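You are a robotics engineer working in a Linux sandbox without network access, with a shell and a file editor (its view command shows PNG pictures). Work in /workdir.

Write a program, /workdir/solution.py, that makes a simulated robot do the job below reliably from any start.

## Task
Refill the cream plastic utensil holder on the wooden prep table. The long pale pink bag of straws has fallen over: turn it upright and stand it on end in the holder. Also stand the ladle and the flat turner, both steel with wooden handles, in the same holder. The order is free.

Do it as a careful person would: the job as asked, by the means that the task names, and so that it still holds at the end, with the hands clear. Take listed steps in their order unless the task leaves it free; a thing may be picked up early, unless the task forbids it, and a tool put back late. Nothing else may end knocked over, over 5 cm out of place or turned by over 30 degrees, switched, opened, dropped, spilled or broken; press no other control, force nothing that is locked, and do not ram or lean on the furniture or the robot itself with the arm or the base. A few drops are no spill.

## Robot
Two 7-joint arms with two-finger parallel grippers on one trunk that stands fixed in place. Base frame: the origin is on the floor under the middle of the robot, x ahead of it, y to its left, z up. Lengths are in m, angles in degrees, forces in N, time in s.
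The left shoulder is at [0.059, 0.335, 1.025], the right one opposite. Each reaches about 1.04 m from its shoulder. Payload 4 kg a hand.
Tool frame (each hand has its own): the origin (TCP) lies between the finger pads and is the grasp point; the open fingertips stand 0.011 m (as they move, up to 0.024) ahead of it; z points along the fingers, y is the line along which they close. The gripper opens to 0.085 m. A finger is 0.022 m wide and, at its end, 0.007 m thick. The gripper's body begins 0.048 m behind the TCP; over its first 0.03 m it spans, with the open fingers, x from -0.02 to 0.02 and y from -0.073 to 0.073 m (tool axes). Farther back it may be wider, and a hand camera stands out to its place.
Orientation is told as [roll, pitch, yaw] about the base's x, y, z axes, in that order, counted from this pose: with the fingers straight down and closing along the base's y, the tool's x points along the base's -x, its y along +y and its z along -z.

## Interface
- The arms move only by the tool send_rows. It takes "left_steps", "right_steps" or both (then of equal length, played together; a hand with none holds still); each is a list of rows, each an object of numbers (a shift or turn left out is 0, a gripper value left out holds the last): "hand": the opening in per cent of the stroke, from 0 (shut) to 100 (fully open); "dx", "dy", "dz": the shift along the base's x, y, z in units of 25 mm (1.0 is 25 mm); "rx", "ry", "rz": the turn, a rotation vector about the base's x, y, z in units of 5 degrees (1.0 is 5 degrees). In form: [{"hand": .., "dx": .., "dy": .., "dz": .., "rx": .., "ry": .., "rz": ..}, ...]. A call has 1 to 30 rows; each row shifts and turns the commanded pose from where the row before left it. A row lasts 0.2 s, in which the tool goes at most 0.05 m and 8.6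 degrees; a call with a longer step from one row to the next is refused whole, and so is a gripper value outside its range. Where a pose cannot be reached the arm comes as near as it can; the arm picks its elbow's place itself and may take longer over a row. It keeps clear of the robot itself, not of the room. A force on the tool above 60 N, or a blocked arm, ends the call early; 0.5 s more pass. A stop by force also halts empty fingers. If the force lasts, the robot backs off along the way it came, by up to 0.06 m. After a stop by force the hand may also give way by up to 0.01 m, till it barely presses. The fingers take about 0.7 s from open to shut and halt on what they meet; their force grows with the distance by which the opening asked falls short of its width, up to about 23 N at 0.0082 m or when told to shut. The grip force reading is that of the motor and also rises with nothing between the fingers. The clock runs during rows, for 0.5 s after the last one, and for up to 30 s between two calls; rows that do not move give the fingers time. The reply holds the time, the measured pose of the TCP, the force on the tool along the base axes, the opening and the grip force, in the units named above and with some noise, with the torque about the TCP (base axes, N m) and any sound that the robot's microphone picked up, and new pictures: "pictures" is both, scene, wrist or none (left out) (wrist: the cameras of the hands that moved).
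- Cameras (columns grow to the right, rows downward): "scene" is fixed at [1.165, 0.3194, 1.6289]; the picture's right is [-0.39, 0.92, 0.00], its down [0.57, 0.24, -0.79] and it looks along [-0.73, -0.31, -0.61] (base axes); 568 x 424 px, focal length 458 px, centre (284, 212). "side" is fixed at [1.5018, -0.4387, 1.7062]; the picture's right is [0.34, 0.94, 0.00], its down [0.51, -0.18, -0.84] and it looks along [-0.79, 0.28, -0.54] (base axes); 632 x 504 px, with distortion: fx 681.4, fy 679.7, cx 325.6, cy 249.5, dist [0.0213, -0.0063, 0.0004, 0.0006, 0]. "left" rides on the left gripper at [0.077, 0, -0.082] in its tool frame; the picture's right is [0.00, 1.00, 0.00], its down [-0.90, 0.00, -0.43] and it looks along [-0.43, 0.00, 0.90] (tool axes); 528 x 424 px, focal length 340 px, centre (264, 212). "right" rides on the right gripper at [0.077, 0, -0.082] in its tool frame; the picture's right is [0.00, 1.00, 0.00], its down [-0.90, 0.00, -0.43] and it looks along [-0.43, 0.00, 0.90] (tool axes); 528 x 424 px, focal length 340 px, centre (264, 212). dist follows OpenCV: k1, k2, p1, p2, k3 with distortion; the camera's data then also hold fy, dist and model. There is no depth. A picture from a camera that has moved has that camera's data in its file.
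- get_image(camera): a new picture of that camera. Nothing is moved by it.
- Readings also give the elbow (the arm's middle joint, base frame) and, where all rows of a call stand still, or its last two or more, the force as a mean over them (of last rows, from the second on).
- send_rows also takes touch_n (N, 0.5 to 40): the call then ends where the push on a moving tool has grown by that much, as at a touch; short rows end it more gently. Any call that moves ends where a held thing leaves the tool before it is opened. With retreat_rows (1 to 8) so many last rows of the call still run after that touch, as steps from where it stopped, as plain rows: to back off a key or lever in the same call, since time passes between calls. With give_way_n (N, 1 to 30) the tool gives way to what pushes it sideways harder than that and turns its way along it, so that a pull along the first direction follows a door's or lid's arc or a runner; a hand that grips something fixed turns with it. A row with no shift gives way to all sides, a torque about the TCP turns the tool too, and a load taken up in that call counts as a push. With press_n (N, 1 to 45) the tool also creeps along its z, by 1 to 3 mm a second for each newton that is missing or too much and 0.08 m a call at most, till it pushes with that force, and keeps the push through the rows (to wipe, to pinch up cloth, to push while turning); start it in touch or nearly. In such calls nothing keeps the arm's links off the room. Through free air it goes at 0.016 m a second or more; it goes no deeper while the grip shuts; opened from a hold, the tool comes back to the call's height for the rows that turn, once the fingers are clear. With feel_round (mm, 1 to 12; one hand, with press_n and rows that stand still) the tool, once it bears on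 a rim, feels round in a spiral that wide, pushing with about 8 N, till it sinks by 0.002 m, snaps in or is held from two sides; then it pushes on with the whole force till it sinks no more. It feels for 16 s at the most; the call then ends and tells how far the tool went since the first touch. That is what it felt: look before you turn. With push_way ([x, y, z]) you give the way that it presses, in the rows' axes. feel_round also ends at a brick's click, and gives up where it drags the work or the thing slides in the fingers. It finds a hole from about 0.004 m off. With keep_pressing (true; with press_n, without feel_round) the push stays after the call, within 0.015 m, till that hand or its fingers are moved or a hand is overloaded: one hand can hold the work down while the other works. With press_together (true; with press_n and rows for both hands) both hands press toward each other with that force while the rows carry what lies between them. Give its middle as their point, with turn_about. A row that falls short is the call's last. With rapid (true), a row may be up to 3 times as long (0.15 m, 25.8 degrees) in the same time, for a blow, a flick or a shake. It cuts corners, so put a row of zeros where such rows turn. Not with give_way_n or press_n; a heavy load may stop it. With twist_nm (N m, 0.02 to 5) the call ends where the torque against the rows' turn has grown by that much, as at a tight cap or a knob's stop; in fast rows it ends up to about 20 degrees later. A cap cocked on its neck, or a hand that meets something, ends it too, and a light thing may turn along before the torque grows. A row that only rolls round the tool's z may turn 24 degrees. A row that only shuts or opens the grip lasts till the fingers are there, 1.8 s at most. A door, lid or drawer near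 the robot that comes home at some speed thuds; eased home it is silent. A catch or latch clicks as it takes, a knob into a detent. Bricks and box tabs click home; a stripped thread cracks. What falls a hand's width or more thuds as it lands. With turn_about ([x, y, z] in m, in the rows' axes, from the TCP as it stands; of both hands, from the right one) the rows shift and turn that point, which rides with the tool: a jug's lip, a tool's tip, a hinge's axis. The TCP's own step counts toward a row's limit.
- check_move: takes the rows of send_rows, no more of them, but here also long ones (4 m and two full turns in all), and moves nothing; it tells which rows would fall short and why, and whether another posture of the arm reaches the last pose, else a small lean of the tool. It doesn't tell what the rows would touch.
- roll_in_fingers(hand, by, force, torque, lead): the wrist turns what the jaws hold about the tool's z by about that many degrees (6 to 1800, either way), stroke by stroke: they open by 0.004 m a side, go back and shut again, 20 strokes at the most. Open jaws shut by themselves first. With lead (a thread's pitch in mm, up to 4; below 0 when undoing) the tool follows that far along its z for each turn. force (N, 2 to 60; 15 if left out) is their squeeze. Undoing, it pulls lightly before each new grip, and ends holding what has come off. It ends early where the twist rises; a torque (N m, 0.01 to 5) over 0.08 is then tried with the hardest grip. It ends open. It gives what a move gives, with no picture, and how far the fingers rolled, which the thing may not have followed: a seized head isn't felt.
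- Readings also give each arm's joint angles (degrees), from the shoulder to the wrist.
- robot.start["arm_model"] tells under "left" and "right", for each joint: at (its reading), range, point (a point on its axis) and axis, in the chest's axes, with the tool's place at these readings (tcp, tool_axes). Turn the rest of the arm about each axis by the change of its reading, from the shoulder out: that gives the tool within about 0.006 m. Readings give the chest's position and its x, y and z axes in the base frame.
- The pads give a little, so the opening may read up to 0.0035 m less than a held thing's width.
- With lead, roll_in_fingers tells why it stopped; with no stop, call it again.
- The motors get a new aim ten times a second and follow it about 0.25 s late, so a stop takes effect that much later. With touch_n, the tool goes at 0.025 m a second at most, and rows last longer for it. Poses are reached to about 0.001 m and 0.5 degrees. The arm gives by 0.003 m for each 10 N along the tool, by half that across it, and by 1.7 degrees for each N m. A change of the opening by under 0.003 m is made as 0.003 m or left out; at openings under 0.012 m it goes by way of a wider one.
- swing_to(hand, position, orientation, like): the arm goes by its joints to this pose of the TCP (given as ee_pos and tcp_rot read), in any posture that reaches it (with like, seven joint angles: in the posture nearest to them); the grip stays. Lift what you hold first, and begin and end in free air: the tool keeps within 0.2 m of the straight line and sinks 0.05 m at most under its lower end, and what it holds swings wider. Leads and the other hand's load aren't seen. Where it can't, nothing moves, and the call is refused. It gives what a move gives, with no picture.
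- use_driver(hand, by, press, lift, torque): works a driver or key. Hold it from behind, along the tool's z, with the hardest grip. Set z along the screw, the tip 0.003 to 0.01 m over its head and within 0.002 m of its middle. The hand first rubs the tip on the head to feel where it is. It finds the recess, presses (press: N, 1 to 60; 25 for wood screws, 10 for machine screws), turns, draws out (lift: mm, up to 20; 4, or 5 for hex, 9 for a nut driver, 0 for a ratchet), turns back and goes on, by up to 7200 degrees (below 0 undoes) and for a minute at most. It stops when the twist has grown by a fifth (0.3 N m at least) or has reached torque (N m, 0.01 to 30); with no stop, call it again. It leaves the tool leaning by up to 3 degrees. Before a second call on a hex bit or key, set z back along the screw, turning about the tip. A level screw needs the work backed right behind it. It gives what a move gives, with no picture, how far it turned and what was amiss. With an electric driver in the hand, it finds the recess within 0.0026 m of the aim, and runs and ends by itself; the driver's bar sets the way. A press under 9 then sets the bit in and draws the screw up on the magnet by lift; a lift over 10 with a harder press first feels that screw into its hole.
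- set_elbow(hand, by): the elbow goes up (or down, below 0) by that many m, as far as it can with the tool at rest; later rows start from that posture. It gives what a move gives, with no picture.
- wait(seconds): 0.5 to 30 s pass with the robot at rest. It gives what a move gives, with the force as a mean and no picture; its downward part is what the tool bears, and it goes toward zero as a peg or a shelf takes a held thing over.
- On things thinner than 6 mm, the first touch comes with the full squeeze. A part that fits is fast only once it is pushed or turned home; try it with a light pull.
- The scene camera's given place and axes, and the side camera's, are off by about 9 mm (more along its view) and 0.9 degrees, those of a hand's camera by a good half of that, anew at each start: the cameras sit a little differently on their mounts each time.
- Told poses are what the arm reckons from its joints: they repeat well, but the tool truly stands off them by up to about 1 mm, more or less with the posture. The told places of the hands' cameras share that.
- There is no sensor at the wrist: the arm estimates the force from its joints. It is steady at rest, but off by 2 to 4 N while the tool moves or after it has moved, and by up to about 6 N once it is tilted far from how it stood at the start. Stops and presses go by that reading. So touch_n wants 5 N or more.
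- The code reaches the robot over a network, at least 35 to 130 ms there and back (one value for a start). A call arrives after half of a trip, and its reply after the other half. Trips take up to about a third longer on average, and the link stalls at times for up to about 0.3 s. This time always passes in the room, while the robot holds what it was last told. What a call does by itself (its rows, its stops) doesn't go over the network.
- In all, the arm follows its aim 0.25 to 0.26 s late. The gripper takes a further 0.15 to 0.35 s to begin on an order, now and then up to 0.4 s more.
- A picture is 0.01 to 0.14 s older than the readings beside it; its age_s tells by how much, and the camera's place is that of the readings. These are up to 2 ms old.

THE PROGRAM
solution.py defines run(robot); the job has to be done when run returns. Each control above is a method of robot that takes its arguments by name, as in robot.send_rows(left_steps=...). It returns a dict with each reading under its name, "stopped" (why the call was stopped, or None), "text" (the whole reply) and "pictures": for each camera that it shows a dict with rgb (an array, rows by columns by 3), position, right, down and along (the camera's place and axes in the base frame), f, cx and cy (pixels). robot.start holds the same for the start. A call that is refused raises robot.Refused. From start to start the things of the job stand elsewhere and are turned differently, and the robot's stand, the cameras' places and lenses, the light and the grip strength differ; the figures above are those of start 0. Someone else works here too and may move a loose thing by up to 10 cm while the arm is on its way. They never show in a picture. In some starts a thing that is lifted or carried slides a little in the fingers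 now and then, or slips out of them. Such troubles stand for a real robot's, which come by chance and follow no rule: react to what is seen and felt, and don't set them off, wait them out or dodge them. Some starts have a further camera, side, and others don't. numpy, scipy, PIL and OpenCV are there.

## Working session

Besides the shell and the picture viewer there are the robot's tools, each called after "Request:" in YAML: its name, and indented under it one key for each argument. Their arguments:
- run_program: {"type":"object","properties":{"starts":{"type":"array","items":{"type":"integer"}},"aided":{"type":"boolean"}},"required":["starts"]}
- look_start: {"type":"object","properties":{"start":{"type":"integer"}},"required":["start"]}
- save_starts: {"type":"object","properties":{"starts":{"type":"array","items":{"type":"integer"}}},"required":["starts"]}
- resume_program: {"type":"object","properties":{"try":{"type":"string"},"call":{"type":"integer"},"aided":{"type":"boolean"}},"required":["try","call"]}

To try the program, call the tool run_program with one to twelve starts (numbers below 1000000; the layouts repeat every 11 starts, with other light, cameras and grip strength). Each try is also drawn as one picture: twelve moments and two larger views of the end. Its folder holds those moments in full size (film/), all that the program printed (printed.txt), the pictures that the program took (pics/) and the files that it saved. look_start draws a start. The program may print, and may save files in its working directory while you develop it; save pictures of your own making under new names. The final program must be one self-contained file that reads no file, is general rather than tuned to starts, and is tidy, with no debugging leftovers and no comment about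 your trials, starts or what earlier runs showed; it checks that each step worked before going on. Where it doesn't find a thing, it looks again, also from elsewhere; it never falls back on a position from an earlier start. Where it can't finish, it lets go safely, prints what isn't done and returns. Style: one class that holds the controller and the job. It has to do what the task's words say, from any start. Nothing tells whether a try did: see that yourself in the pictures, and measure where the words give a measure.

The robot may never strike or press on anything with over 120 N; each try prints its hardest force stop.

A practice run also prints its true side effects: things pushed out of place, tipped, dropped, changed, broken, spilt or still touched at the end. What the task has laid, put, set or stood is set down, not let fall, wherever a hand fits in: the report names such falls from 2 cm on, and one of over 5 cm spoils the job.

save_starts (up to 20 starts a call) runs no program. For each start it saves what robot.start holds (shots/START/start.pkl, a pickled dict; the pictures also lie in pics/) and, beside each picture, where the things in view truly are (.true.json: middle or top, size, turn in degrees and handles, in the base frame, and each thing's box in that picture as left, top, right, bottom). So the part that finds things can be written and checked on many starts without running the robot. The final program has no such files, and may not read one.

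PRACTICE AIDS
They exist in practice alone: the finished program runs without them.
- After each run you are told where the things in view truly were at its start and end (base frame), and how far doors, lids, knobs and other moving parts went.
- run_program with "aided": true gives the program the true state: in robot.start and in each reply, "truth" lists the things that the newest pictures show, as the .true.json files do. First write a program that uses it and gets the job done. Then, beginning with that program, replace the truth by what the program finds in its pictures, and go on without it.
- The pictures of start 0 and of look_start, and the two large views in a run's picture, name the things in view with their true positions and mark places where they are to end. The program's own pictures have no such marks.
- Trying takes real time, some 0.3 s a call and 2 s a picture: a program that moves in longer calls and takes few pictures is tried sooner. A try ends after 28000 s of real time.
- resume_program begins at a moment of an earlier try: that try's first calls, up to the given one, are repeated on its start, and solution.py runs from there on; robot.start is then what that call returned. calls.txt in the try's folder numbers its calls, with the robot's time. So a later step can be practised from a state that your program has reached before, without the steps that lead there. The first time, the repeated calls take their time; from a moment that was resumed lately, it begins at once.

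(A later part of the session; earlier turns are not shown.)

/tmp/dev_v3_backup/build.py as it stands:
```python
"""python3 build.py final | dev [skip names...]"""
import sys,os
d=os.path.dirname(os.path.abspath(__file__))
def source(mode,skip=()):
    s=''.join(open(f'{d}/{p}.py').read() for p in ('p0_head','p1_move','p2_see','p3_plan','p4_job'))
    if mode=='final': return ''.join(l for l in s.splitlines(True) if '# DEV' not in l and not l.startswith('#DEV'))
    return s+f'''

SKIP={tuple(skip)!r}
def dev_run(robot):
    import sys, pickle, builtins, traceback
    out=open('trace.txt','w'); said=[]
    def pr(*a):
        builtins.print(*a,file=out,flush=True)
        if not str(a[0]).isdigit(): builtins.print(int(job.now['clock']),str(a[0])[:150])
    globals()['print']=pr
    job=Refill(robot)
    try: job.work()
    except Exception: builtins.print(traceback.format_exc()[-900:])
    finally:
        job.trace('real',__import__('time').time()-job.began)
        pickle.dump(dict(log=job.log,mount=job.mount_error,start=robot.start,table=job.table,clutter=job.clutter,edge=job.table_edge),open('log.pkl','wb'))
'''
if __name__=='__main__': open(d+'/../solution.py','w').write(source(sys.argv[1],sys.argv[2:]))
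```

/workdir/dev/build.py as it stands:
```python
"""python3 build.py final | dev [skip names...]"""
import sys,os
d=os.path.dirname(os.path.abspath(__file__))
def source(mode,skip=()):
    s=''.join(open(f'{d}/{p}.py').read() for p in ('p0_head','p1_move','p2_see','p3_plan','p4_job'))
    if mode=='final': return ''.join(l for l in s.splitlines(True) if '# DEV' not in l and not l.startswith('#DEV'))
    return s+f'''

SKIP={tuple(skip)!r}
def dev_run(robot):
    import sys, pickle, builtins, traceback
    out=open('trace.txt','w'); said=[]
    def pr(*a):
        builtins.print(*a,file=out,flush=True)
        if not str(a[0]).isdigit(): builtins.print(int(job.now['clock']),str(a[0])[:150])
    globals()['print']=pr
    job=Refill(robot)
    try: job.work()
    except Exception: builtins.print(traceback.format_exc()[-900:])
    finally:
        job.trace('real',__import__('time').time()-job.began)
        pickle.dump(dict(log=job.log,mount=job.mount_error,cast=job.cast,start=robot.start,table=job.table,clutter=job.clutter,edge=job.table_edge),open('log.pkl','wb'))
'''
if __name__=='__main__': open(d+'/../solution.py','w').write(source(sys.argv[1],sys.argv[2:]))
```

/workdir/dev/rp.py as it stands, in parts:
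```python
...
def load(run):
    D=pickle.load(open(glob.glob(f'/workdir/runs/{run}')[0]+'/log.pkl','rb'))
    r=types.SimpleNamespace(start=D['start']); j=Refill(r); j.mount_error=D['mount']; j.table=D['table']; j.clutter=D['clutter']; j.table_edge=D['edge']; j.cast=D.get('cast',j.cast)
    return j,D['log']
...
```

Request:
run_program:
  starts: [79,80,81,82,83,84,85,86,87,88,89,90]

```text
start 79: the program ran to its end; ended at 325 s after 264 calls; force stops 0; side effects: none; picture: runs/040_start79/film.png
truly, at the start (base frame, m): ladle middle [0.58, 0.342, 0.793], turned 90.0 degrees; turner middle [0.478, 0.271, 0.784], turned -93.0 degrees; straw bag middle [0.528, -0.314, 0.795], turned 179.0 degrees; utensil holder middle [0.611, -0.175, 0.885], turned 90.0 degrees
truly, at the end (base frame, m): ladle middle [0.633, -0.223, 0.921], turned 133.0 degrees; turner middle [0.578, -0.205, 0.933], turned -14.0 degrees; straw bag middle [0.6, -0.131, 0.869]; sour plum jar middle [0.48, -0.48, 0.88], turned 90.0 degrees; utensil holder middle [0.611, -0.175, 0.885], turned 90.0 degrees; morning pill box friday lid middle [0.691, 0.37, 0.804], turned to -0.0 degrees (shut 0.0, open 110.0); morning pill box thursday lid middle [0.691, 0.4, 0.804], turned to -0.0 degrees (shut 0.0, open 110.0); morning pill box saturday lid middle [0.691, 0.34, 0.804], turned to -0.0 degrees (shut 0.0, open 110.0); morning pill box wednesday lid middle [0.691, 0.43, 0.804], turned to -0.0 degrees (shut 0.0, open 110.0)
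truly, parts that move: morning pill box friday lid turns from 0 (shut) to 110 (open) degrees: -0 at the start, -0 to -0 on the way, -0 at the end; morning pill box thursday lid turns from 0 (shut) to 110 (open) degrees: -0 at the start, -0 to -0 on the way, -0 at the end; morning pill box saturday lid turns from 0 (shut) to 110 (open) degrees: -0 at the start, -0 to -0 on the way, -0 at the end; morning pill box wednesday lid turns from 0 (shut) to 110 (open) degrees: -0 at the start, -0 to -0 on the way, -0 at the end; morning pill box sunday lid turns from 0 (shut) to 110 (open) degrees: -0 at the start, -0 to -0 on the way, -0 at the end; dial turns from 0 (shut) to 355 (open) degrees: 0 at the start, 0 to 0 on the way, 0 at the end; morning pill box tuesday lid turns from 0 (shut) to 110 (open) degrees: -0 at the start, -0 to -0 on the way, -0 at the end; morning pill box monday lid turns from 0 (shut) to 110 (open) degrees: -0 at the start, -0 to -0 on the way, -0 at the end
Trouble: the ladle is no longer where it was
All three stand in the holder.

start 80: the program ran to its end; ended at 257 s after 197 calls; force stops 0; side effects: none; picture: runs/040_start80/film.png
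truly, at the start (base frame, m): ladle middle [0.509, 0.342, 0.793], turned 89.0 degrees; turner middle [0.407, 0.384, 0.784], turned 86.0 degrees; straw bag middle [0.477, -0.31, 0.795], turned 169.0 degrees; utensil holder middle [0.506, 0.071, 0.885], turned 21.0 degrees
truly, at the end (base frame, m): ladle middle [0.468, 0.031, 0.923], turned 68.0 degrees; utensil box top [0.506, 0.071, 0.784], turned 21.0 degrees; turner middle [0.526, 0.044, 0.934], turned 81.0 degrees; straw bag middle [0.537, 0.086, 0.867]; sour plum jar middle [0.43, -0.48, 0.88], turned 90.0 degrees; morning pill box friday lid middle [0.641, 0.37, 0.804], turned to -0.0 degrees (shut 0.0, open 110.0); morning pill box thursday lid middle [0.641, 0.4, 0.804], turned to -0.0 degrees (shut 0.0, open 110.0); morning pill box saturday lid middle [0.641, 0.34, 0.804], turned to -0.0 degrees (shut 0.0, open 110.0); morning pill box wednesday lid middle [0.641, 0.43, 0.804], turned to -0.0 degrees (shut 0.0, open 110.0); morning pill box sunday lid middle [0.641, 0.31, 0.804], turned to -0.0 degrees (shut 0.0, open 110.0); morning pill box tuesday lid middle [0.641, 0.46, 0.804], turned to -0.0 degrees (shut 0.0, open 110.0); morning pill box monday lid middle [0.641, 0.49, 0.804], turned to -0.0 degrees (shut 0.0, open 110.0); garlic clove middle [0.651, -0.42, 0.795], turned 90.0 degrees; morning pill box middle [0.645, 0.4, 0.791], turned -90.0 degrees; utensil holder middle [0.506, 0.071, 0.885], turned 21.0 degrees; garlic clove middle [0.669, -0.42, 0.795], turned 90.0 degrees
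truly, parts that move: morning pill box friday lid turns from 0 (shut) to 110 (open) degrees: -0 at the start, -0 to -0 on the way, -0 at the end; morning pill box thursday lid turns from 0 (shut) to 110 (open) degrees: -0 at the start, -0 to -0 on the way, -0 at the end; morning pill box saturday lid turns from 0 (shut) to 110 (open) degrees: -0 at the start, -0 to -0 on the way, -0 at the end; morning pill box wednesday lid turns from 0 (shut) to 110 (open) degrees: -0 at the start, -0 to -0 on the way, -0 at the end; morning pill box sunday lid turns from 0 (shut) to 110 (open) degrees: -0 at the start, -0 to -0 on the way, -0 at the end; morning pill box tuesday lid turns from 0 (shut) to 110 (open) degrees: -0 at the start, -0 to -0 on the way, -0 at the end; morning pill box monday lid turns from 0 (shut) to 110 (open) degrees: -0 at the start, -0 to -0 on the way, -0 at the end
All three stand in the holder.

start 81: the program ran to its end; ended at 287 s after 225 calls; force stops 0; side effects: none; picture: runs/040_start81/film.png
truly, at the start (base frame, m): ladle middle [0.54, 0.215, 0.793], turned 93.0 degrees; turner middle [0.42, 0.111, 0.784], turned 92.0 degrees; straw bag middle [0.476, -0.36, 0.795], turned 169.0 degrees; utensil holder middle [0.516, -0.178, 0.885], turned -34.0 degrees; sour plum jar middle [0.43, -0.53, 0.88], turned 90.0 degrees; stone pestle middle [0.69, -0.215, 0.865], turned 90.0 degrees
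truly, at the end (base frame, m): ladle middle [0.467, -0.172, 0.923], turned 17.0 degrees; turner middle [0.5, -0.127, 0.933], turned -94.0 degrees; straw bag middle [0.555, -0.195, 0.869]; sour plum jar middle [0.43, -0.53, 0.88], turned 90.0 degrees; utensil holder middle [0.516, -0.178, 0.885], turned -34.0 degrees; morning pill box wednesday lid middle [0.641, 0.38, 0.804], turned to -0.0 degrees (shut 0.0, open 110.0); morning pill box tuesday lid middle [0.641, 0.41, 0.804], turned to -0.0 degrees (shut 0.0, open 110.0); morning pill box thursday lid middle [0.641, 0.35, 0.804], turned to -0.0 degrees (shut 0.0, open 110.0); morning pill box monday lid middle [0.641, 0.44, 0.804], turned to -0.0 degrees (shut 0.0, open 110.0); morning pill box friday lid middle [0.641, 0.32, 0.804], turned to -0.0 degrees (shut 0.0, open 110.0); morning pill box saturday lid middle [0.641, 0.29, 0.804], turned to -0.0 degrees (shut 0.0, open 110.0); morning pill box sunday lid middle [0.641, 0.26, 0.804], turned to -0.0 degrees (shut 0.0, open 110.0); morning pill box middle [0.645, 0.35, 0.791], turned -90.0 degrees; stone pestle middle [0.69, -0.215, 0.865], turned 90.0 degrees; garlic clove middle [0.651, -0.47, 0.795], turned 90.0 degrees
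truly, parts that move: morning pill box wednesday lid turns from 0 (shut) to 110 (open) degrees: -0 at the start, -0 to -0 on the way, -0 at the end; morning pill box tuesday lid turns from 0 (shut) to 110 (open) degrees: -0 at the start, -0 to -0 on the way, -0 at the end; morning pill box thursday lid turns from 0 (shut) to 110 (open) degrees: -0 at the start, -0 to -0 on the way, -0 at the end; morning pill box monday lid turns from 0 (shut) to 110 (open) degrees: -0 at the start, -0 to -0 on the way, -0 at the end; morning pill box friday lid turns from 0 (shut) to 110 (open) degrees: -0 at the start, -0 to -0 on the way, -0 at the end; morning pill box saturday lid turns from 0 (shut) to 110 (open) degrees: -0 at the start, -0 to -0 on the way, -0 at the end; morning pill box sunday lid turns from 0 (shut) to 110 (open) degrees: -0 at the start, -0 to -0 on the way, -0 at the end; dial turns from 0 (shut) to 355 (open) degrees: 0 at the start, 0 to 0 on the way, 0 at the end
All three stand in the holder.

start 82: the program ran to its end; ended at 225 s after 191 calls; force stops 0; side effects: none; picture: runs/040_start82/film.png
truly, at the start (base frame, m): ladle middle [0.588, 0.501, 0.793], turned -91.0 degrees; turner middle [0.47, 0.34, 0.784], turned 90.0 degrees; straw bag middle [0.526, -0.31, 0.795], turned 169.0 degrees; utensil holder middle [0.545, -0.025, 0.885], turned -139.0 degrees
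truly, at the end (base frame, m): ladle middle [0.521, -0.074, 0.922], turned 85.0 degrees; turner middle [0.502, -0.014, 0.933], turned -49.0 degrees; straw bag middle [0.57, 0.01, 0.864]; sour plum jar middle [0.48, -0.48, 0.88], turned 90.0 degrees; morning pill box friday lid middle [0.691, 0.37, 0.804], turned to -0.0 degrees (shut 0.0, open 110.0); morning pill box thursday lid middle [0.691, 0.4, 0.804], turned to -0.0 degrees (shut 0.0, open 110.0); morning pill box saturday lid middle [0.691, 0.34, 0.804], turned to -0.0 degrees (shut 0.0, open 110.0)
truly, parts that move: morning pill box friday lid turns from 0 (shut) to 110 (open) degrees: -0 at the start, -0 to -0 on the way, -0 at the end; morning pill box thursday lid turns from 0 (shut) to 110 (open) degrees: -0 at the start, -0 to -0 on the way, -0 at the end; morning pill box saturday lid turns from 0 (shut) to 110 (open) degrees: -0 at the start, -0 to -0 on the way, -0 at the end; morning pill box wednesday lid turns from 0 (shut) to 110 (open) degrees: -0 at the start, -0 to -0 on the way, -0 at the end; morning pill box sunday lid turns from 0 (shut) to 110 (open) degrees: -0 at the start, -0 to -0 on the way, -0 at the end; morning pill box tuesday lid turns from 0 (shut) to 110 (open) degrees: -0 at the start, -0 to -0 on the way, -0 at the end; morning pill box monday lid turns from 0 (shut) to 110 (open) degrees: -0 at the start, -0 to -0 on the way, -0 at the end; meat mincer crank turns from 0 (shut) to 360 (open) degrees: 0 at the start, 0 to 0 on the way, 0 at the end
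All three stand in the holder.

start 83: the program ran to its end; ended at 226 s after 191 calls; force stops 0; side effects: none; picture: runs/040_start83/film.png
truly, at the start (base frame, m): ladle middle [0.63, 0.342, 0.793], turned 90.0 degrees; turner middle [0.495, 0.38, 0.784], turned -93.0 degrees; straw bag middle [0.576, -0.31, 0.795], turned 169.0 degrees; utensil holder middle [0.531, 0.051, 0.885], turned -67.0 degrees
truly, at the end (base frame, m): ladle middle [0.572, 0.017, 0.922], turned 153.0 degrees; utensil box top [0.532, 0.051, 0.784], turned -66.0 degrees; turner middle [0.513, 0.013, 0.933], turned -6.0 degrees; straw bag middle [0.507, 0.086, 0.868]; sour plum jar middle [0.53, -0.48, 0.88], turned 90.0 degrees
truly, parts that move: morning pill box sunday lid turns from 0 (shut) to 110 (open) degrees: -0 at the start, -0 to -0 on the way, -0 at the end; morning pill box saturday lid turns from 0 (shut) to 110 (open) degrees: -0 at the start, -0 to -0 on the way, -0 at the end; morning pill box friday lid turns from 0 (shut) to 110 (open) degrees: -0 at the start, -0 to -0 on the way, -0 at the end; morning pill box thursday lid turns from 0 (shut) to 110 (open) degrees: -0 at the start, -0 to -0 on the way, -0 at the end; morning pill box wednesday lid turns from 0 (shut) to 110 (open) degrees: -0 at the start, -0 to -0 on the way, -0 at the end; morning pill box tuesday lid turns from 0 (shut) to 110 (open) degrees: -0 at the start, -0 to -0 on the way, -0 at the end; morning pill box monday lid turns from 0 (shut) to 110 (open) degrees: -0 at the start, -0 to -0 on the way, -0 at the end
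All three stand in the holder.

start 84: the program ran to its end; ended at 290 s after 235 calls; force stops 0; side effects: none; picture: runs/040_start84/film.png
truly, at the start (base frame, m): ladle middle [0.58, 0.292, 0.793], turned 90.0 degrees; turner middle [0.476, 0.368, 0.784], turned 89.0 degrees; straw bag middle [0.526, -0.36, 0.795], turned 169.0 degrees; utensil holder middle [0.499, 0.007, 0.885], turned -7.0 degrees
truly, at the end (base frame, m): ladle middle [0.453, -0.009, 0.923], turned 43.0 degrees; utensil box top [0.499, 0.008, 0.784], turned -7.0 degrees; turner middle [0.466, 0.047, 0.934], turned -82.0 degrees; straw bag middle [0.54, 0.008, 0.867]; sour plum jar middle [0.48, -0.53, 0.88], turned 90.0 degrees; morning pill box wednesday lid middle [0.691, 0.38, 0.804], turned to -0.0 degrees (shut 0.0, open 110.0); morning pill box tuesday lid middle [0.691, 0.41, 0.804], turned to -0.0 degrees (shut 0.0, open 110.0); morning pill box thursday lid middle [0.691, 0.35, 0.804], turned to -0.0 degrees (shut 0.0, open 110.0)
truly, parts that move: morning pill box wednesday lid turns from 0 (shut) to 110 (open) degrees: -0 at the start, -0 to -0 on the way, -0 at the end; morning pill box tuesday lid turns from 0 (shut) to 110 (open) degrees: -0 at the start, -0 to -0 on the way, -0 at the end; morning pill box thursday lid turns from 0 (shut) to 110 (open) degrees: -0 at the start, -0 to -0 on the way, -0 at the end; morning pill box sunday lid turns from 0 (shut) to 110 (open) degrees: -0 at the start, -0 to -0 on the way, -0 at the end; morning pill box saturday lid turns from 0 (shut) to 110 (open) degrees: -0 at the start, -0 to -0 on the way, -0 at the end; morning pill box friday lid turns from 0 (shut) to 110 (open) degrees: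 -0 at the start, -0 to -0 on the way, -0 at the end; morning pill box monday lid turns from 0 (shut) to 110 (open) degrees: -0 at the start, -0 to -0 on the way, -0 at the end
Trouble: stopped in row 8 (right hand): the held thing left the tool; the commanded pose is now the measured one
All three stand in the holder.

start 85: the program ran to its end; ended at 255 s after 185 calls; force stops 0; side effects: none; picture: runs/040_start85/film.png
truly, at the start (base frame, m): ladle middle [0.576, 0.329, 0.793], turned 99.0 degrees; turner middle [0.47, 0.34, 0.784], turned 90.0 degrees; straw bag middle [0.526, -0.31, 0.795], turned 169.0 degrees; utensil holder middle [0.506, -0.041, 0.885], turned -43.0 degrees
truly, at the end (base frame, m): ladle middle [0.493, 0.003, 0.923], turned -82.0 degrees; turner middle [0.455, -0.037, 0.933], turned 17.0 degrees; straw bag middle [0.541, -0.064, 0.867]; sour plum jar middle [0.48, -0.48, 0.88], turned 90.0 degrees; morning pill box friday lid middle [0.691, 0.37, 0.804], turned to -0.0 degrees (shut 0.0, open 110.0); morning pill box thursday lid middle [0.691, 0.4, 0.804], turned to -0.0 degrees (shut 0.0, open 110.0); morning pill box saturday lid middle [0.691, 0.34, 0.804], turned to -0.0 degrees (shut 0.0, open 110.0); morning pill box wednesday lid middle [0.691, 0.43, 0.804], turned to -0.0 degrees (shut 0.0, open 110.0)
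truly, parts that move: morning pill box friday lid turns from 0 (shut) to 110 (open) degrees: -0 at the start, -0 to -0 on the way, -0 at the end; morning pill box thursday lid turns from 0 (shut) to 110 (open) degrees: -0 at the start, -0 to -0 on the way, -0 at the end; morning pill box saturday lid turns from 0 (shut) to 110 (open) degrees: -0 at the start, -0 to -0 on the way, -0 at the end; morning pill box wednesday lid turns from 0 (shut) to 110 (open) degrees: -0 at the start, -0 to -0 on the way, -0 at the end; morning pill box sunday lid turns from 0 (shut) to 110 (open) degrees: -0 at the start, -0 to -0 on the way, -0 at the end; morning pill box tuesday lid turns from 0 (shut) to 110 (open) degrees: -0 at the start, -0 to -0 on the way, -0 at the end
All three stand in the holder.

start 86: the program ran to its end; ended at 297 s after 240 calls; force stops 0; side effects: none; picture: runs/040_start86/film.png
truly, at the start (base frame, m): ladle middle [0.63, 0.342, 0.793], turned 90.0 degrees; turner middle [0.488, 0.294, 0.784], turned -85.0 degrees; straw bag middle [0.576, -0.31, 0.795], turned 169.0 degrees; utensil holder middle [0.573, -0.03, 0.885], turned -13.0 degrees
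truly, at the end (base frame, m): ladle middle [0.532, -0.045, 0.922], turned 47.0 degrees; turner middle [0.548, 0.012, 0.933], turned -104.0 degrees; straw bag middle [0.617, -0.031, 0.867]; sour plum jar middle [0.53, -0.48, 0.88], turned 90.0 degrees
truly, parts that move: morning pill box sunday lid turns from 0 (shut) to 110 (open) degrees: -0 at the start, -0 to -0 on the way, -0 at the end; morning pill box saturday lid turns from 0 (shut) to 110 (open) degrees: -0 at the start, -0 to -0 on the way, -0 at the end; morning pill box friday lid turns from 0 (shut) to 110 (open) degrees: -0 at the start, -0 to -0 on the way, -0 at the end; morning pill box thursday lid turns from 0 (shut) to 110 (open) degrees: -0 at the start, -0 to -0 on the way, -0 at the end; morning pill box wednesday lid turns from 0 (shut) to 110 (open) degrees: -0 at the start, -0 to -0 on the way, -0 at the end; morning pill box tuesday lid turns from 0 (shut) to 110 (open) degrees: -0 at the start, -0 to -0 on the way, -0 at the end; morning pill box monday lid turns from 0 (shut) to 110 (open) degrees: -0 at the start, -0 to -0 on the way, -0 at the end
Trouble: the turner is no longer where it was
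All three stand in the holder.

start 87: the program ran to its end; ended at 230 s after 182 calls; force stops 0; side effects: none; picture: runs/040_start87/film.png
truly, at the start (base frame, m): ladle middle [0.638, 0.298, 0.793], turned -78.0 degrees; turner middle [0.52, 0.34, 0.784], turned 90.0 degrees; straw bag middle [0.577, -0.31, 0.795], turned 169.0 degrees; utensil holder middle [0.564, -0.031, 0.885], turned 107.0 degrees
truly, at the end (base frame, m): ladle middle [0.601, -0.073, 0.922], turned 152.0 degrees; turner middle [0.54, -0.07, 0.933], turned 32.0 degrees; straw bag middle [0.55, 0.008, 0.864]; sour plum jar middle [0.53, -0.48, 0.88], turned 90.0 degrees
truly, parts that move: morning pill box sunday lid turns from 0 (shut) to 110 (open) degrees: -0 at the start, -0 to -0 on the way, -0 at the end; morning pill box saturday lid turns from 0 (shut) to 110 (open) degrees: -0 at the start, -0 to -0 on the way, -0 at the end; morning pill box friday lid turns from 0 (shut) to 110 (open) degrees: -0 at the start, -0 to -0 on the way, -0 at the end; morning pill box thursday lid turns from 0 (shut) to 110 (open) degrees: -0 at the start, -0 to -0 on the way, -0 at the end; morning pill box wednesday lid turns from 0 (shut) to 110 (open) degrees: -0 at the start, -0 to -0 on the way, -0 at the end; morning pill box tuesday lid turns from 0 (shut) to 110 (open) degrees: -0 at the start, -0 to -0 on the way, -0 at the end; morning pill box monday lid turns from 0 (shut) to 110 (open) degrees: -0 at the start, -0 to -0 on the way, -0 at the end
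All three stand in the holder.

start 88: the program ran to its end; ended at 477 s after 379 calls; force stops 0; side effects: none; picture: runs/040_start88/film.png
truly, at the start (base frame, m): ladle middle [0.58, 0.342, 0.793], turned 90.0 degrees; turner middle [0.47, 0.34, 0.784], turned 90.0 degrees; straw bag middle [0.526, -0.31, 0.795], turned 169.0 degrees; utensil holder middle [0.471, 0.02, 0.885], turned 82.0 degrees
truly, at the end (base frame, m): ladle middle [0.486, -0.032, 0.921], turned 122.0 degrees; turner middle [0.432, -0.017, 0.934], turned 22.0 degrees; straw bag middle [0.467, 0.065, 0.868]; sour plum jar middle [0.48, -0.48, 0.88], turned 90.0 degrees; morning pill box friday lid middle [0.691, 0.37, 0.804], turned to -0.0 degrees (shut 0.0, open 110.0); morning pill box thursday lid middle [0.691, 0.4, 0.804], turned to -0.0 degrees (shut 0.0, open 110.0); morning pill box saturday lid middle [0.691, 0.34, 0.804], turned to -0.0 degrees (shut 0.0, open 110.0)
truly, parts that move: morning pill box friday lid turns from 0 (shut) to 110 (open) degrees: -0 at the start, -0 to -0 on the way, -0 at the end; morning pill box thursday lid turns from 0 (shut) to 110 (open) degrees: -0 at the start, -0 to -0 on the way, -0 at the end; morning pill box saturday lid turns from 0 (shut) to 110 (open) degrees: -0 at the start, -0 to -0 on the way, -0 at the end; morning pill box wednesday lid turns from 0 (shut) to 110 (open) degrees: -0 at the start, -0 to -0 on the way, -0 at the end; morning pill box sunday lid turns from 0 (shut) to 110 (open) degrees: -0 at the start, -0 to -0 on the way, -0 at the end; morning pill box tuesday lid turns from 0 (shut) to 110 (open) degrees: -0 at the start, -0 to -0 on the way, -0 at the end; morning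 pill box monday lid turns from 0 (shut) to 110 (open) degrees: -0 at the start, -0 to -0 on the way, -0 at the end
Trouble: stopped in row 15 (right hand): the held thing left the tool; the commanded pose is now the measured one
Trouble: the turner is no longer where it was
Trouble: the turner is no longer where it was
Trouble: stopped in row 7 (left hand): the held thing left the tool; the commanded pose is now the measured one
All three stand in the holder.

start 89: the program ran to its end; ended at 337 s after 272 calls; force stops 0; side effects: none; picture: runs/040_start89/film.png
truly, at the start (base frame, m): ladle middle [0.622, 0.357, 0.793], turned 87.0 degrees; turner middle [0.52, 0.34, 0.784], turned 90.0 degrees; straw bag middle [0.576, -0.31, 0.795], turned 169.0 degrees; utensil holder middle [0.496, 0.081, 0.885], turned 95.0 degrees
truly, at the end (base frame, m): ladle middle [0.521, 0.037, 0.92], turned 133.0 degrees; utensil box top [0.496, 0.081, 0.784], turned 95.0 degrees; turner middle [0.463, 0.043, 0.933], turned 5.0 degrees; straw bag middle [0.502, 0.124, 0.865]; sour plum jar middle [0.53, -0.48, 0.88], turned 90.0 degrees; utensil holder middle [0.496, 0.081, 0.885], turned 95.0 degrees
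truly, parts that move: morning pill box sunday lid turns from 0 (shut) to 110 (open) degrees: -0 at the start, -0 to -0 on the way, -0 at the end; morning pill box saturday lid turns from 0 (shut) to 110 (open) degrees: -0 at the start, -0 to -0 on the way, -0 at the end; morning pill box friday lid turns from 0 (shut) to 110 (open) degrees: -0 at the start, -0 to -0 on the way, -0 at the end; morning pill box thursday lid turns from 0 (shut) to 110 (open) degrees: -0 at the start, -0 to -0 on the way, -0 at the end; morning pill box wednesday lid turns from 0 (shut) to 110 (open) degrees: -0 at the start, -0 to -0 on the way, -0 at the end; morning pill box tuesday lid turns from 0 (shut) to 110 (open) degrees: -0 at the start, -0 to -0 on the way, -0 at the end; morning pill box monday lid turns from 0 (shut) to 110 (open) degrees: -0 at the start, -0 to -0 on the way, -0 at the end
Trouble: the turner is no longer where it was
All three stand in the holder.

start 90: the program ran to its end; ended at 622 s after 440 calls; force stops 0; side effects: none; picture: runs/040_start90/film.png
truly, at the start (base frame, m): ladle middle [0.58, 0.342, 0.793], turned 90.0 degrees; utensil box top [0.611, -0.175, 0.784], turned 90.0 degrees; turner middle [0.478, 0.271, 0.784], turned -93.0 degrees; straw bag middle [0.528, -0.314, 0.795], turned 179.0 degrees; utensil holder middle [0.611, -0.175, 0.885], turned 90.0 degrees
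truly, at the end (base frame, m): ladle middle [0.633, -0.222, 0.921], turned 132.0 degrees; turner middle [0.574, -0.211, 0.934], turned 0.0 degrees; straw bag middle [0.615, -0.135, 0.868]; sour plum jar middle [0.48, -0.48, 0.88], turned 90.0 degrees; utensil holder middle [0.611, -0.175, 0.885], turned 90.0 degrees; morning pill box friday lid middle [0.691, 0.37, 0.804], turned to -0.0 degrees (shut 0.0, open 110.0); morning pill box thursday lid middle [0.691, 0.4, 0.804], turned to -0.0 degrees (shut 0.0, open 110.0); morning pill box saturday lid middle [0.691, 0.34, 0.804], turned to -0.0 degrees (shut 0.0, open 110.0); morning pill box wednesday lid middle [0.691, 0.43, 0.804], turned to -0.0 degrees (shut 0.0, open 110.0)
truly, parts that move: morning pill box friday lid turns from 0 (shut) to 110 (open) degrees: -0 at the start, -0 to -0 on the way, -0 at the end; morning pill box thursday lid turns from 0 (shut) to 110 (open) degrees: -0 at the start, -0 to -0 on the way, -0 at the end; morning pill box saturday lid turns from 0 (shut) to 110 (open) degrees: -0 at the start, -0 to -0 on the way, -0 at the end; morning pill box sunday lid turns from 0 (shut) to 110 (open) degrees: -0 at the start, -0 to -0 on the way, -0 at the end; morning pill box wednesday lid turns from 0 (shut) to 110 (open) degrees: -0 at the start, -0 to -0 on the way, -0 at the end; dial turns from 0 (shut) to 355 (open) degrees: 0 at the start, 0 to 0 on the way, 0 at the end; morning pill box tuesday lid turns from 0 (shut) to 110 (open) degrees: -0 at the start, -0 to -0 on the way, -0 at the end; morning pill box monday lid turns from 0 (shut) to 110 (open) degrees: -0 at the start, -0 to -0 on the way, -0 at the end
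Trouble: the fingers met something over the bag
Trouble: the bag is no longer where it was
Trouble: the bag is no longer where it was
Trouble: the bag is no longer where it was
Trouble: the bag is no longer where it was
Trouble: the turner is no longer where it was
All three stand in the holder.
```

```bash
cd /workdir; ls runs/040_start90 runs/040_start90/pics | head -20; ls runs/040_start90/pics | wc -l; sed -n '40,150p' runs/040_start90/calls.txt | awk '{printf "%s:%s:%s ", $1,$2,substr($4,1,6)} END{print ""}'
```

```text
runs/040_start90:
calls.txt
film
film.png
pics
printed.txt
solution.py

runs/040_start90/pics:
000_left.json
000_left.png
000_right.json
000_right.png
000_scene.json
000_scene.png
000_side.json
000_side.png
006_left.json
006_left.png
007_right.json
296
40:53.2:send_r 41:55.6:send_r 42:55.8:check_ 43:58.4:send_r 44:58.6:check_ 45:61.7:send_r 46:61.8:get_im 47:62.0:get_im 48:64.5:send_r 49:64.6:get_im 50:64.8:get_im 51:67.8:send_r 52:68.0:get_im 53:68.2:get_im 54:71.2:send_r 55:71.3:get_im 56:71.5:get_im 57:74.1:send_r 58:74.2:get_im 59:74.4:get_im 60:79.4:check_ 61:84.8:send_r 62:87.5:swing_ 63:87.7:check_ 64:93.2:send_r 65:95.6:check_ 66:98.6:send_r 67:98.8:check_ 68:98.9:check_ 69:105.5:send_r 70:107.0:send_r 71:107.1:get_im 72:107.3:check_ 73:108.9:send_r 74:109.0:get_im 75:109.2:check_ 76:110.4:send_r 77:110.6:get_im 78:110.7:get_im 79:113.7:send_r 80:115.5:send_r 81:115.7:check_ 82:118.3:send_r 83:118.5:check_ 84:122.5:send_r 85:122.7:check_ 86:124.5:send_r 87:129.4:send_r 88:131.4:send_r 89:131.6:check_ 90:133.6:send_r 91:134.9:send_r 92:135.1:check_ 93:141.7:send_r 94:145.8:send_r 95:145.9:check_ 96:149.0:send_r 97:149.6:check_ 98:152.6:send_r 99:152.8:check_ 100:153.0:check_ 101:158.1:send_r 102:158.2:get_im 103:158.4:check_ 104:160.0:send_r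 105:160.2:get_im 106:162.1:send_r 107:162.3:check_ 108:167.3:send_r 109:167.5:check_ 110:170.6:send_r 111:170.7:get_im 112:170.8:get_im 113:173.4:send_r 114:173.5:get_im 115:173.7:get_im 116:176.7:send_r 117:176.8:get_im 118:177.0:get_im 119:180.1:send_r 120:180.2:get_im 121:180.4:get_im 122:182.8:send_r 123:182.9:get_im 124:183.1:get_im 125:187.7:check_ 126:193.2:send_r 127:193.4:check_ 128:198.8:send_r 129:199.4:check_ 130:202.4:send_r 131:202.6:check_ 132:202.7:check_ 133:207.7:send_r 134:207.8:get_im 135:208.1:check_ 136:209.7:send_r 137:209.8:get_im 138:212.2:send_r 139:212.5:check_ 140:217.5:send_r 141:217.7:check_ 142:220.8:send_r 143:220.9:get_im 144:221.0:get_im 145:223.5:send_r 146:223.6:get_im 147:223.8:get_im 148:226.8:send_r 149:227.0:get_im 150:227.1:get_im 
```

View /workdir/runs/040_start90/film.png

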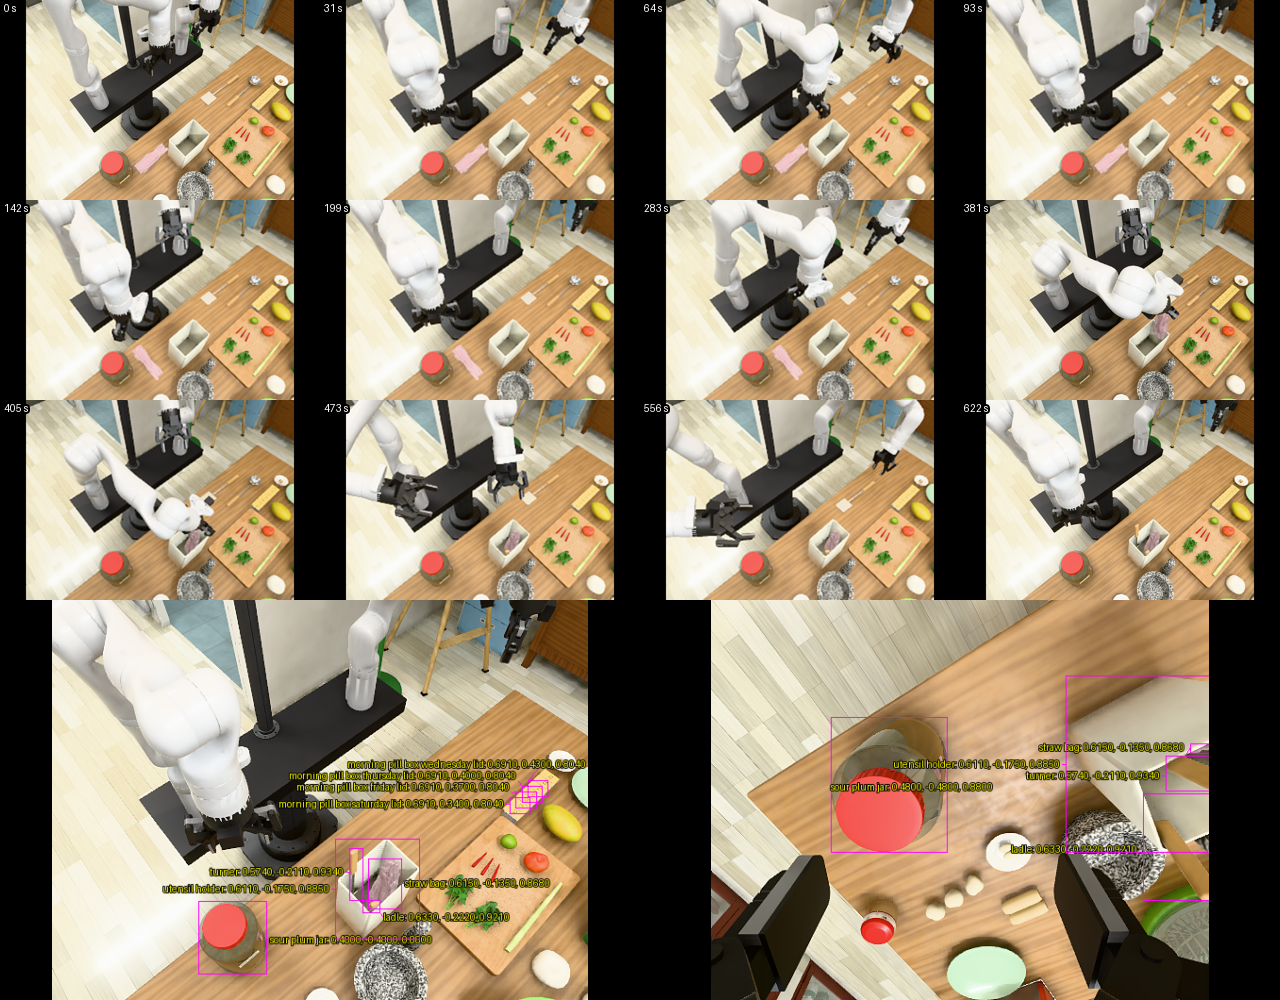

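```bash
cd /workdir/runs/040_start90; sed -n '24,40p' calls.txt | awk '{printf "%s:%s:%s ", $1,$2,substr($4,1,6)} END{print ""}'; ls pics | grep png | sed -n '12,24p;44,50p' | tr '\n' ' '; cd /workdir/dev; cat > t38.py <<'E'
import sys,glob,cv2,numpy as np
d='/workdir/runs/'+sys.argv[1]+'/pics/'
ims=[]
for n in sys.argv[2:]:
    for f in sorted(glob.glob(d+'%03d_*.png'%int(n))):
        im=cv2.resize(cv2.imread(f),(528,424)); cv2.putText(im,f.split('/')[-1],(3,16),0,0.55,(0,0,255),2); ims.append(im)
while len(ims)%3: ims.append(ims[0]*0)
cv2.imwrite('m.png',np.vstack([np.hstack(ims[i:i+3]) for i in range(0,len(ims),3)]))
E
cat rp.py | head -50
```

```text
24:36.4:send_r 25:38.8:check_ 26:42.0:send_r 27:42.2:check_ 28:42.3:check_ 29:45.0:send_r 30:45.1:get_im 31:45.3:check_ 32:47.0:send_r 33:47.1:get_im 34:47.3:check_ 35:48.5:send_r 36:48.6:get_im 37:48.8:get_im 38:50.3:send_r 39:51.9:send_r 40:53.2:send_r 
017_right.png 020_left.png 021_right.png 022_scene.png 023_scene.png 036_right.png 039_right.png 043_left.png 044_right.png 055_left.png 056_right.png 059_left.png 060_right.png 145_right.png 147_left.png 148_right.png 160_right.png 164_right.png 171_left.png 172_right.png """replay helpers"""
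import pickle,glob,numpy as np,types,build,cv2
G={}; exec(build.source('dev'),G); globals().update({k:v for k,v in G.items() if not k.startswith('__')})
np.set_printoptions(precision=3,suppress=True,linewidth=200)
def load(run):
    D=pickle.load(open(glob.glob(f'/workdir/runs/{run}')[0]+'/log.pkl','rb'))
    r=types.SimpleNamespace(start=D['start']); j=Refill(r); j.mount_error=D['mount']; j.table=D['table']; j.clutter=D['clutter']; j.table_edge=D['edge']; j.cast=D.get('cast',j.cast)
    return j,D['log']
def view(j,e):
    j.now.update(e['st']); j.holder=e['holder'] if e['holder'] is not None else j.holder
    return j.make_view(e['cam'],e['pic'])
def draw(v,name,pose,im=None,col=(0,255,0),sc=2):
    if im is None:
        im=(v['rgb'][:,:,::-1]*(0.5+0.5*v['clear'][...,None])).astype(np.uint8); im=cv2.resize(im,None,fx=sc,fy=sc,interpolation=cv2.INTER_CUBIC)
    for p in project(v,Refill.outline(v,name,pose)[0]): cv2.circle(im,(int((p[0]+.5)*sc),int((p[1]+.5)*sc)),1,col,-1)
    return im
```

```bash
cd /workdir/runs/040_start90; ls pics | grep png | sed 's/.png//' | tr '\n' ' ' | cut -c1-1100; cd /workdir/dev; python3 t38.py 040_start90 36 39 44 160 164 
```

```text
000_left 000_right 000_scene 000_side 006_left 007_right 009_left 010_right 013_left 014_right 016_left 017_right 020_left 021_right 022_scene 023_scene 036_right 039_right 043_left 044_right 055_left 056_right 059_left 060_right 062_left 063_right 066_left 067_right 069_left 070_right 087_right 090_right 093_left 094_right 124_right 127_right 134_left 135_right 137_left 138_right 141_left 142_right 144_left 145_right 147_left 148_right 160_right 164_right 171_left 172_right 174_left 175_right 177_left 178_right 180_left 181_right 184_left 185_right 196_right 199_right 206_left 207_right 209_left 210_right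 212_left 213_right 215_left 216_right 219_left 220_right 231_right 234_right 241_left 242_right 244_left 245_right 247_left 248_right 250_left 251_right 253_left 254_right 266_right 269_right 272_left 273_right 282_left 283_right 286_left 287_scene 288_left 289_scene 290_left 291_scene 295_left 296_scene 297_left 298_scene 299_left 300_scene 303_left 317_left 318_right 322_right 325_right 328_right 339_left 342_left 345_right 346_left 354_right 355_left 361_right 362_left 368_right
```

```bash
cd /workdir/dev; python3 t38.py 040_start90 36 39 44 124 127 160 164 196 199
```

```text
(no output)
```

View /workdir/dev/m.png

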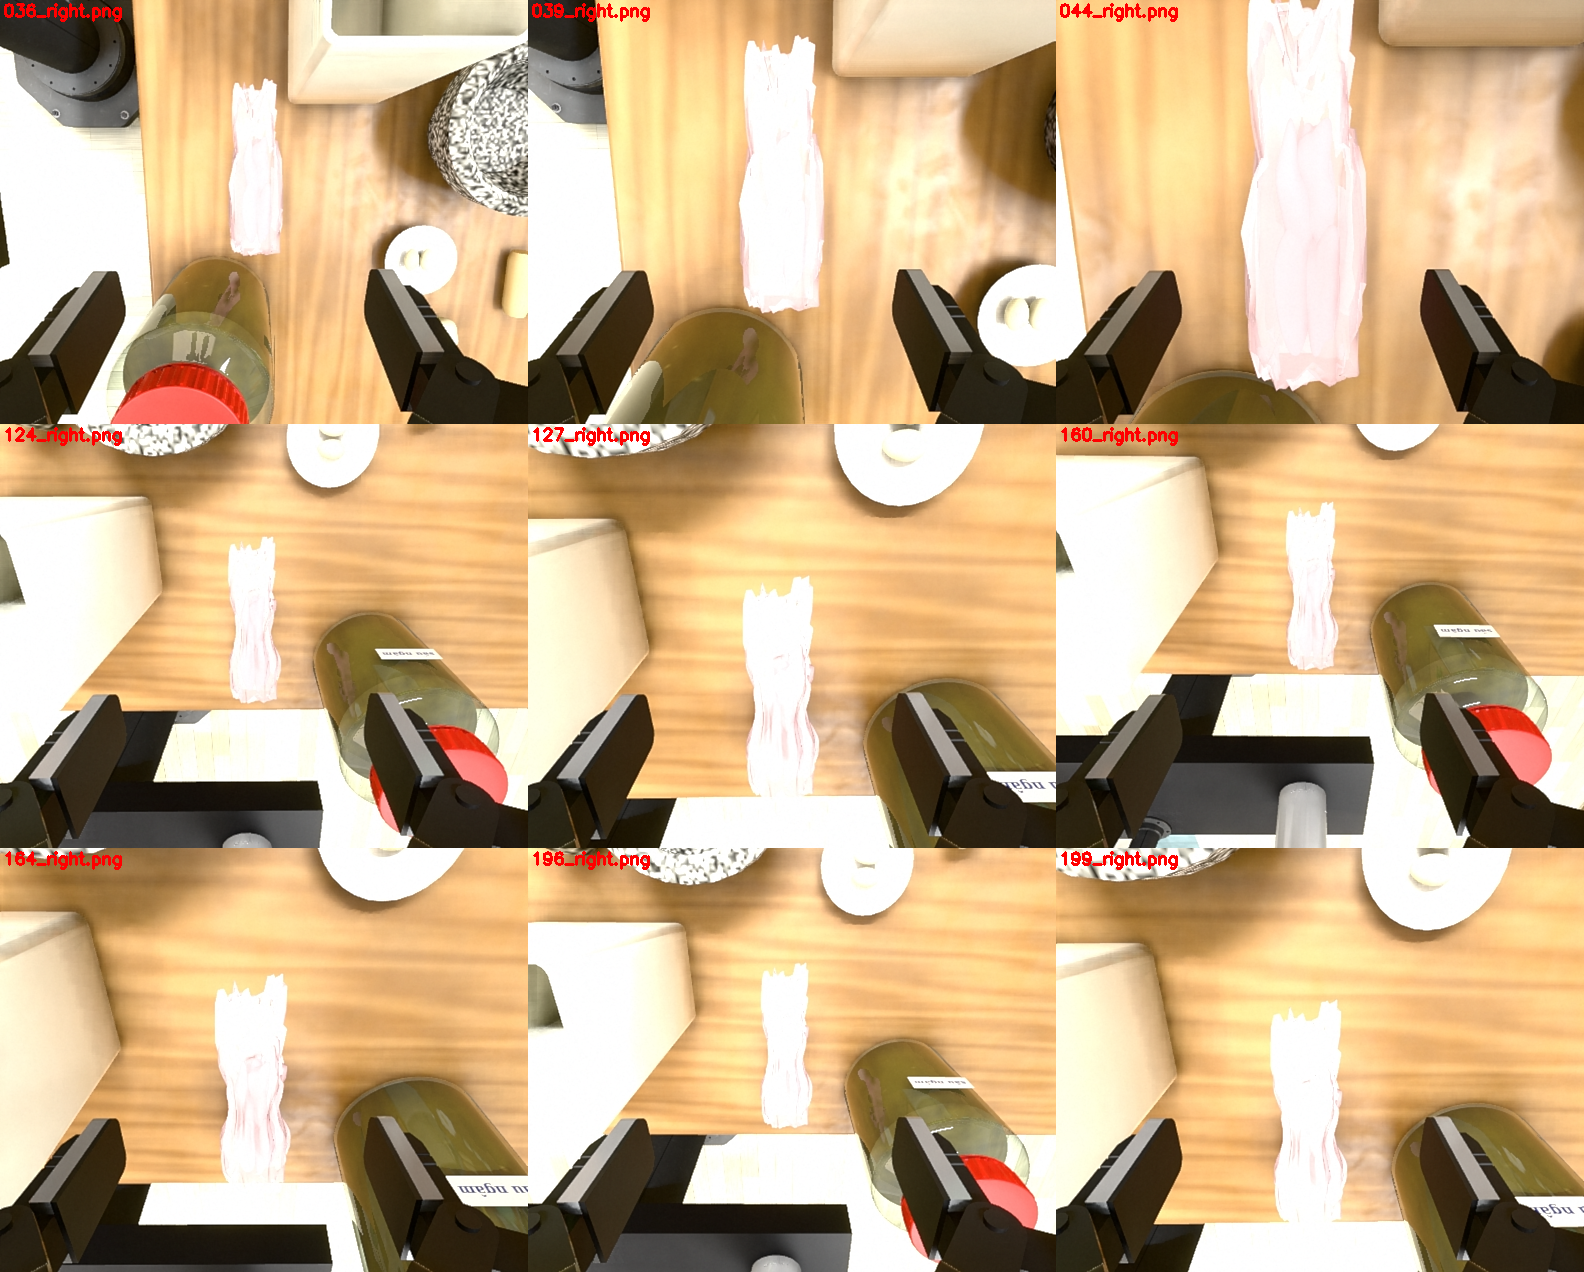

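```bash
cd /workdir/dev; python3 build.py dev; cat > t39.py <<'E'
from rp import *
import sys
for d in sorted(glob.glob('/workdir/runs/039_start*')):
    j,L=load(d.split('/')[-1])
    eq=j.table_edge; k=eq[:,0].argmin()
    s=int(d.split('start')[-1]); print(s,s%11,'edge x at y=-.35,0,.35',np.round([-(eq[k,1]*y+eq[k,2])/eq[k,0] for y in(-.35,0,.35)],3))
E
python3 t39.py
```

```text
58 3 edge x at y=-.35,0,.35 [0.35 0.35 0.35]
68 2 edge x at y=-.35,0,.35 [0.4 0.4 0.4]
69 3 edge x at y=-.35,0,.35 [0.352 0.352 0.351]
70 4 edge x at y=-.35,0,.35 [0.351 0.349 0.347]
71 5 edge x at y=-.35,0,.35 [0.4 0.4 0.4]
72 6 edge x at y=-.35,0,.35 [0.45 0.45 0.45]
73 7 edge x at y=-.35,0,.35 [0.4 0.4 0.4]
74 8 edge x at y=-.35,0,.35 [0.4 0.4 0.4]
75 9 edge x at y=-.35,0,.35 [0.45 0.45 0.45]
76 10 edge x at y=-.35,0,.35 [0.45 0.45 0.45]
77 0 edge x at y=-.35,0,.35 [0.4 0.4 0.4]
78 1 edge x at y=-.35,0,.35 [0.45 0.45 0.45]
```

Request:
run_program:
  starts: [90,88]

```text
start 90: the program ran to its end; ended at 432 s after 313 calls; force stops 0; side effects: none; picture: runs/041_start90/film.png
truly, at the start (base frame, m): ladle middle [0.58, 0.342, 0.793], turned 90.0 degrees; utensil box top [0.611, -0.175, 0.784], turned 90.0 degrees; turner middle [0.478, 0.271, 0.784], turned -93.0 degrees; straw bag middle [0.528, -0.314, 0.795], turned 179.0 degrees; utensil holder middle [0.611, -0.175, 0.885], turned 90.0 degrees
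truly, at the end (base frame, m): ladle middle [0.633, -0.225, 0.922], turned 135.0 degrees; turner middle [0.576, -0.209, 0.933], turned 0.0 degrees; straw bag middle [0.614, -0.135, 0.868]; sour plum jar middle [0.48, -0.48, 0.88], turned 90.0 degrees; utensil holder middle [0.611, -0.175, 0.885], turned 90.0 degrees; morning pill box friday lid middle [0.691, 0.37, 0.804], turned to -0.0 degrees (shut 0.0, open 110.0); morning pill box thursday lid middle [0.691, 0.4, 0.804], turned to -0.0 degrees (shut 0.0, open 110.0); morning pill box saturday lid middle [0.691, 0.34, 0.804], turned to -0.0 degrees (shut 0.0, open 110.0)
truly, parts that move: morning pill box friday lid turns from 0 (shut) to 110 (open) degrees: -0 at the start, -0 to -0 on the way, -0 at the end; morning pill box thursday lid turns from 0 (shut) to 110 (open) degrees: -0 at the start, -0 to -0 on the way, -0 at the end; morning pill box saturday lid turns from 0 (shut) to 110 (open) degrees: -0 at the start, -0 to -0 on the way, -0 at the end; morning pill box wednesday lid turns from 0 (shut) to 110 (open) degrees: -0 at the start, -0 to -0 on the way, -0 at the end; morning pill box sunday lid turns from 0 (shut) to 110 (open) degrees: -0 at the start, -0 to -0 on the way, -0 at the end; dial turns from 0 (shut) to 355 (open) degrees: 0 at the start, 0 to 0 on the way, 0 at the end; morning pill box tuesday lid turns from 0 (shut) to 110 (open) degrees: -0 at the start, -0 to -0 on the way, -0 at the end; morning pill box monday lid turns from 0 (shut) to 110 (open) degrees: -0 at the start, -0 to -0 on the way, -0 at the end
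246 Trouble: stopped in row 5 (left hand): the held thing left the tool; the commanded pose is now the measured one
310 Trouble: stopped in row 7 (left hand): the held thing left the tool; the commanded pose is now the measured one
431 All three stand in the holder.

start 88: the program ran to its end; ended at 451 s after 365 calls; force stops 0; side effects: none; picture: runs/041_start88/film.png
truly, at the start (base frame, m): ladle middle [0.58, 0.342, 0.793], turned 90.0 degrees; turner middle [0.47, 0.34, 0.784], turned 90.0 degrees; straw bag middle [0.526, -0.31, 0.795], turned 169.0 degrees; utensil holder middle [0.471, 0.02, 0.885], turned 82.0 degrees
truly, at the end (base frame, m): ladle middle [0.487, -0.028, 0.923], turned 133.0 degrees; turner middle [0.431, -0.013, 0.934], turned 7.0 degrees; straw bag middle [0.476, 0.06, 0.867]; sour plum jar middle [0.48, -0.48, 0.88], turned 90.0 degrees; morning pill box friday lid middle [0.691, 0.37, 0.804], turned to -0.0 degrees (shut 0.0, open 110.0); morning pill box thursday lid middle [0.691, 0.4, 0.804], turned to -0.0 degrees (shut 0.0, open 110.0); morning pill box saturday lid middle [0.691, 0.34, 0.804], turned to -0.0 degrees (shut 0.0, open 110.0)
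truly, parts that move: morning pill box friday lid turns from 0 (shut) to 110 (open) degrees: -0 at the start, -0 to -0 on the way, -0 at the end; morning pill box thursday lid turns from 0 (shut) to 110 (open) degrees: -0 at the start, -0 to -0 on the way, -0 at the end; morning pill box saturday lid turns from 0 (shut) to 110 (open) degrees: -0 at the start, -0 to -0 on the way, -0 at the end; morning pill box wednesday lid turns from 0 (shut) to 110 (open) degrees: -0 at the start, -0 to -0 on the way, -0 at the end; morning pill box sunday lid turns from 0 (shut) to 110 (open) degrees: -0 at the start, -0 to -0 on the way, -0 at the end; morning pill box tuesday lid turns from 0 (shut) to 110 (open) degrees: -0 at the start, -0 to -0 on the way, -0 at the end; morning pill box monday lid turns from 0 (shut) to 110 (open) degrees: -0 at the start, -0 to -0 on the way, -0 at the end
104 Trouble: the ladle is no longer where it was
233 Trouble: stopped in row 5 (left hand): the held thing left the tool; the commanded pose is now the measured one
296 Trouble: stopped in row 7 (left hand): the held thing left the tool; the commanded pose is now the measured one
450 All three stand in the holder.
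```

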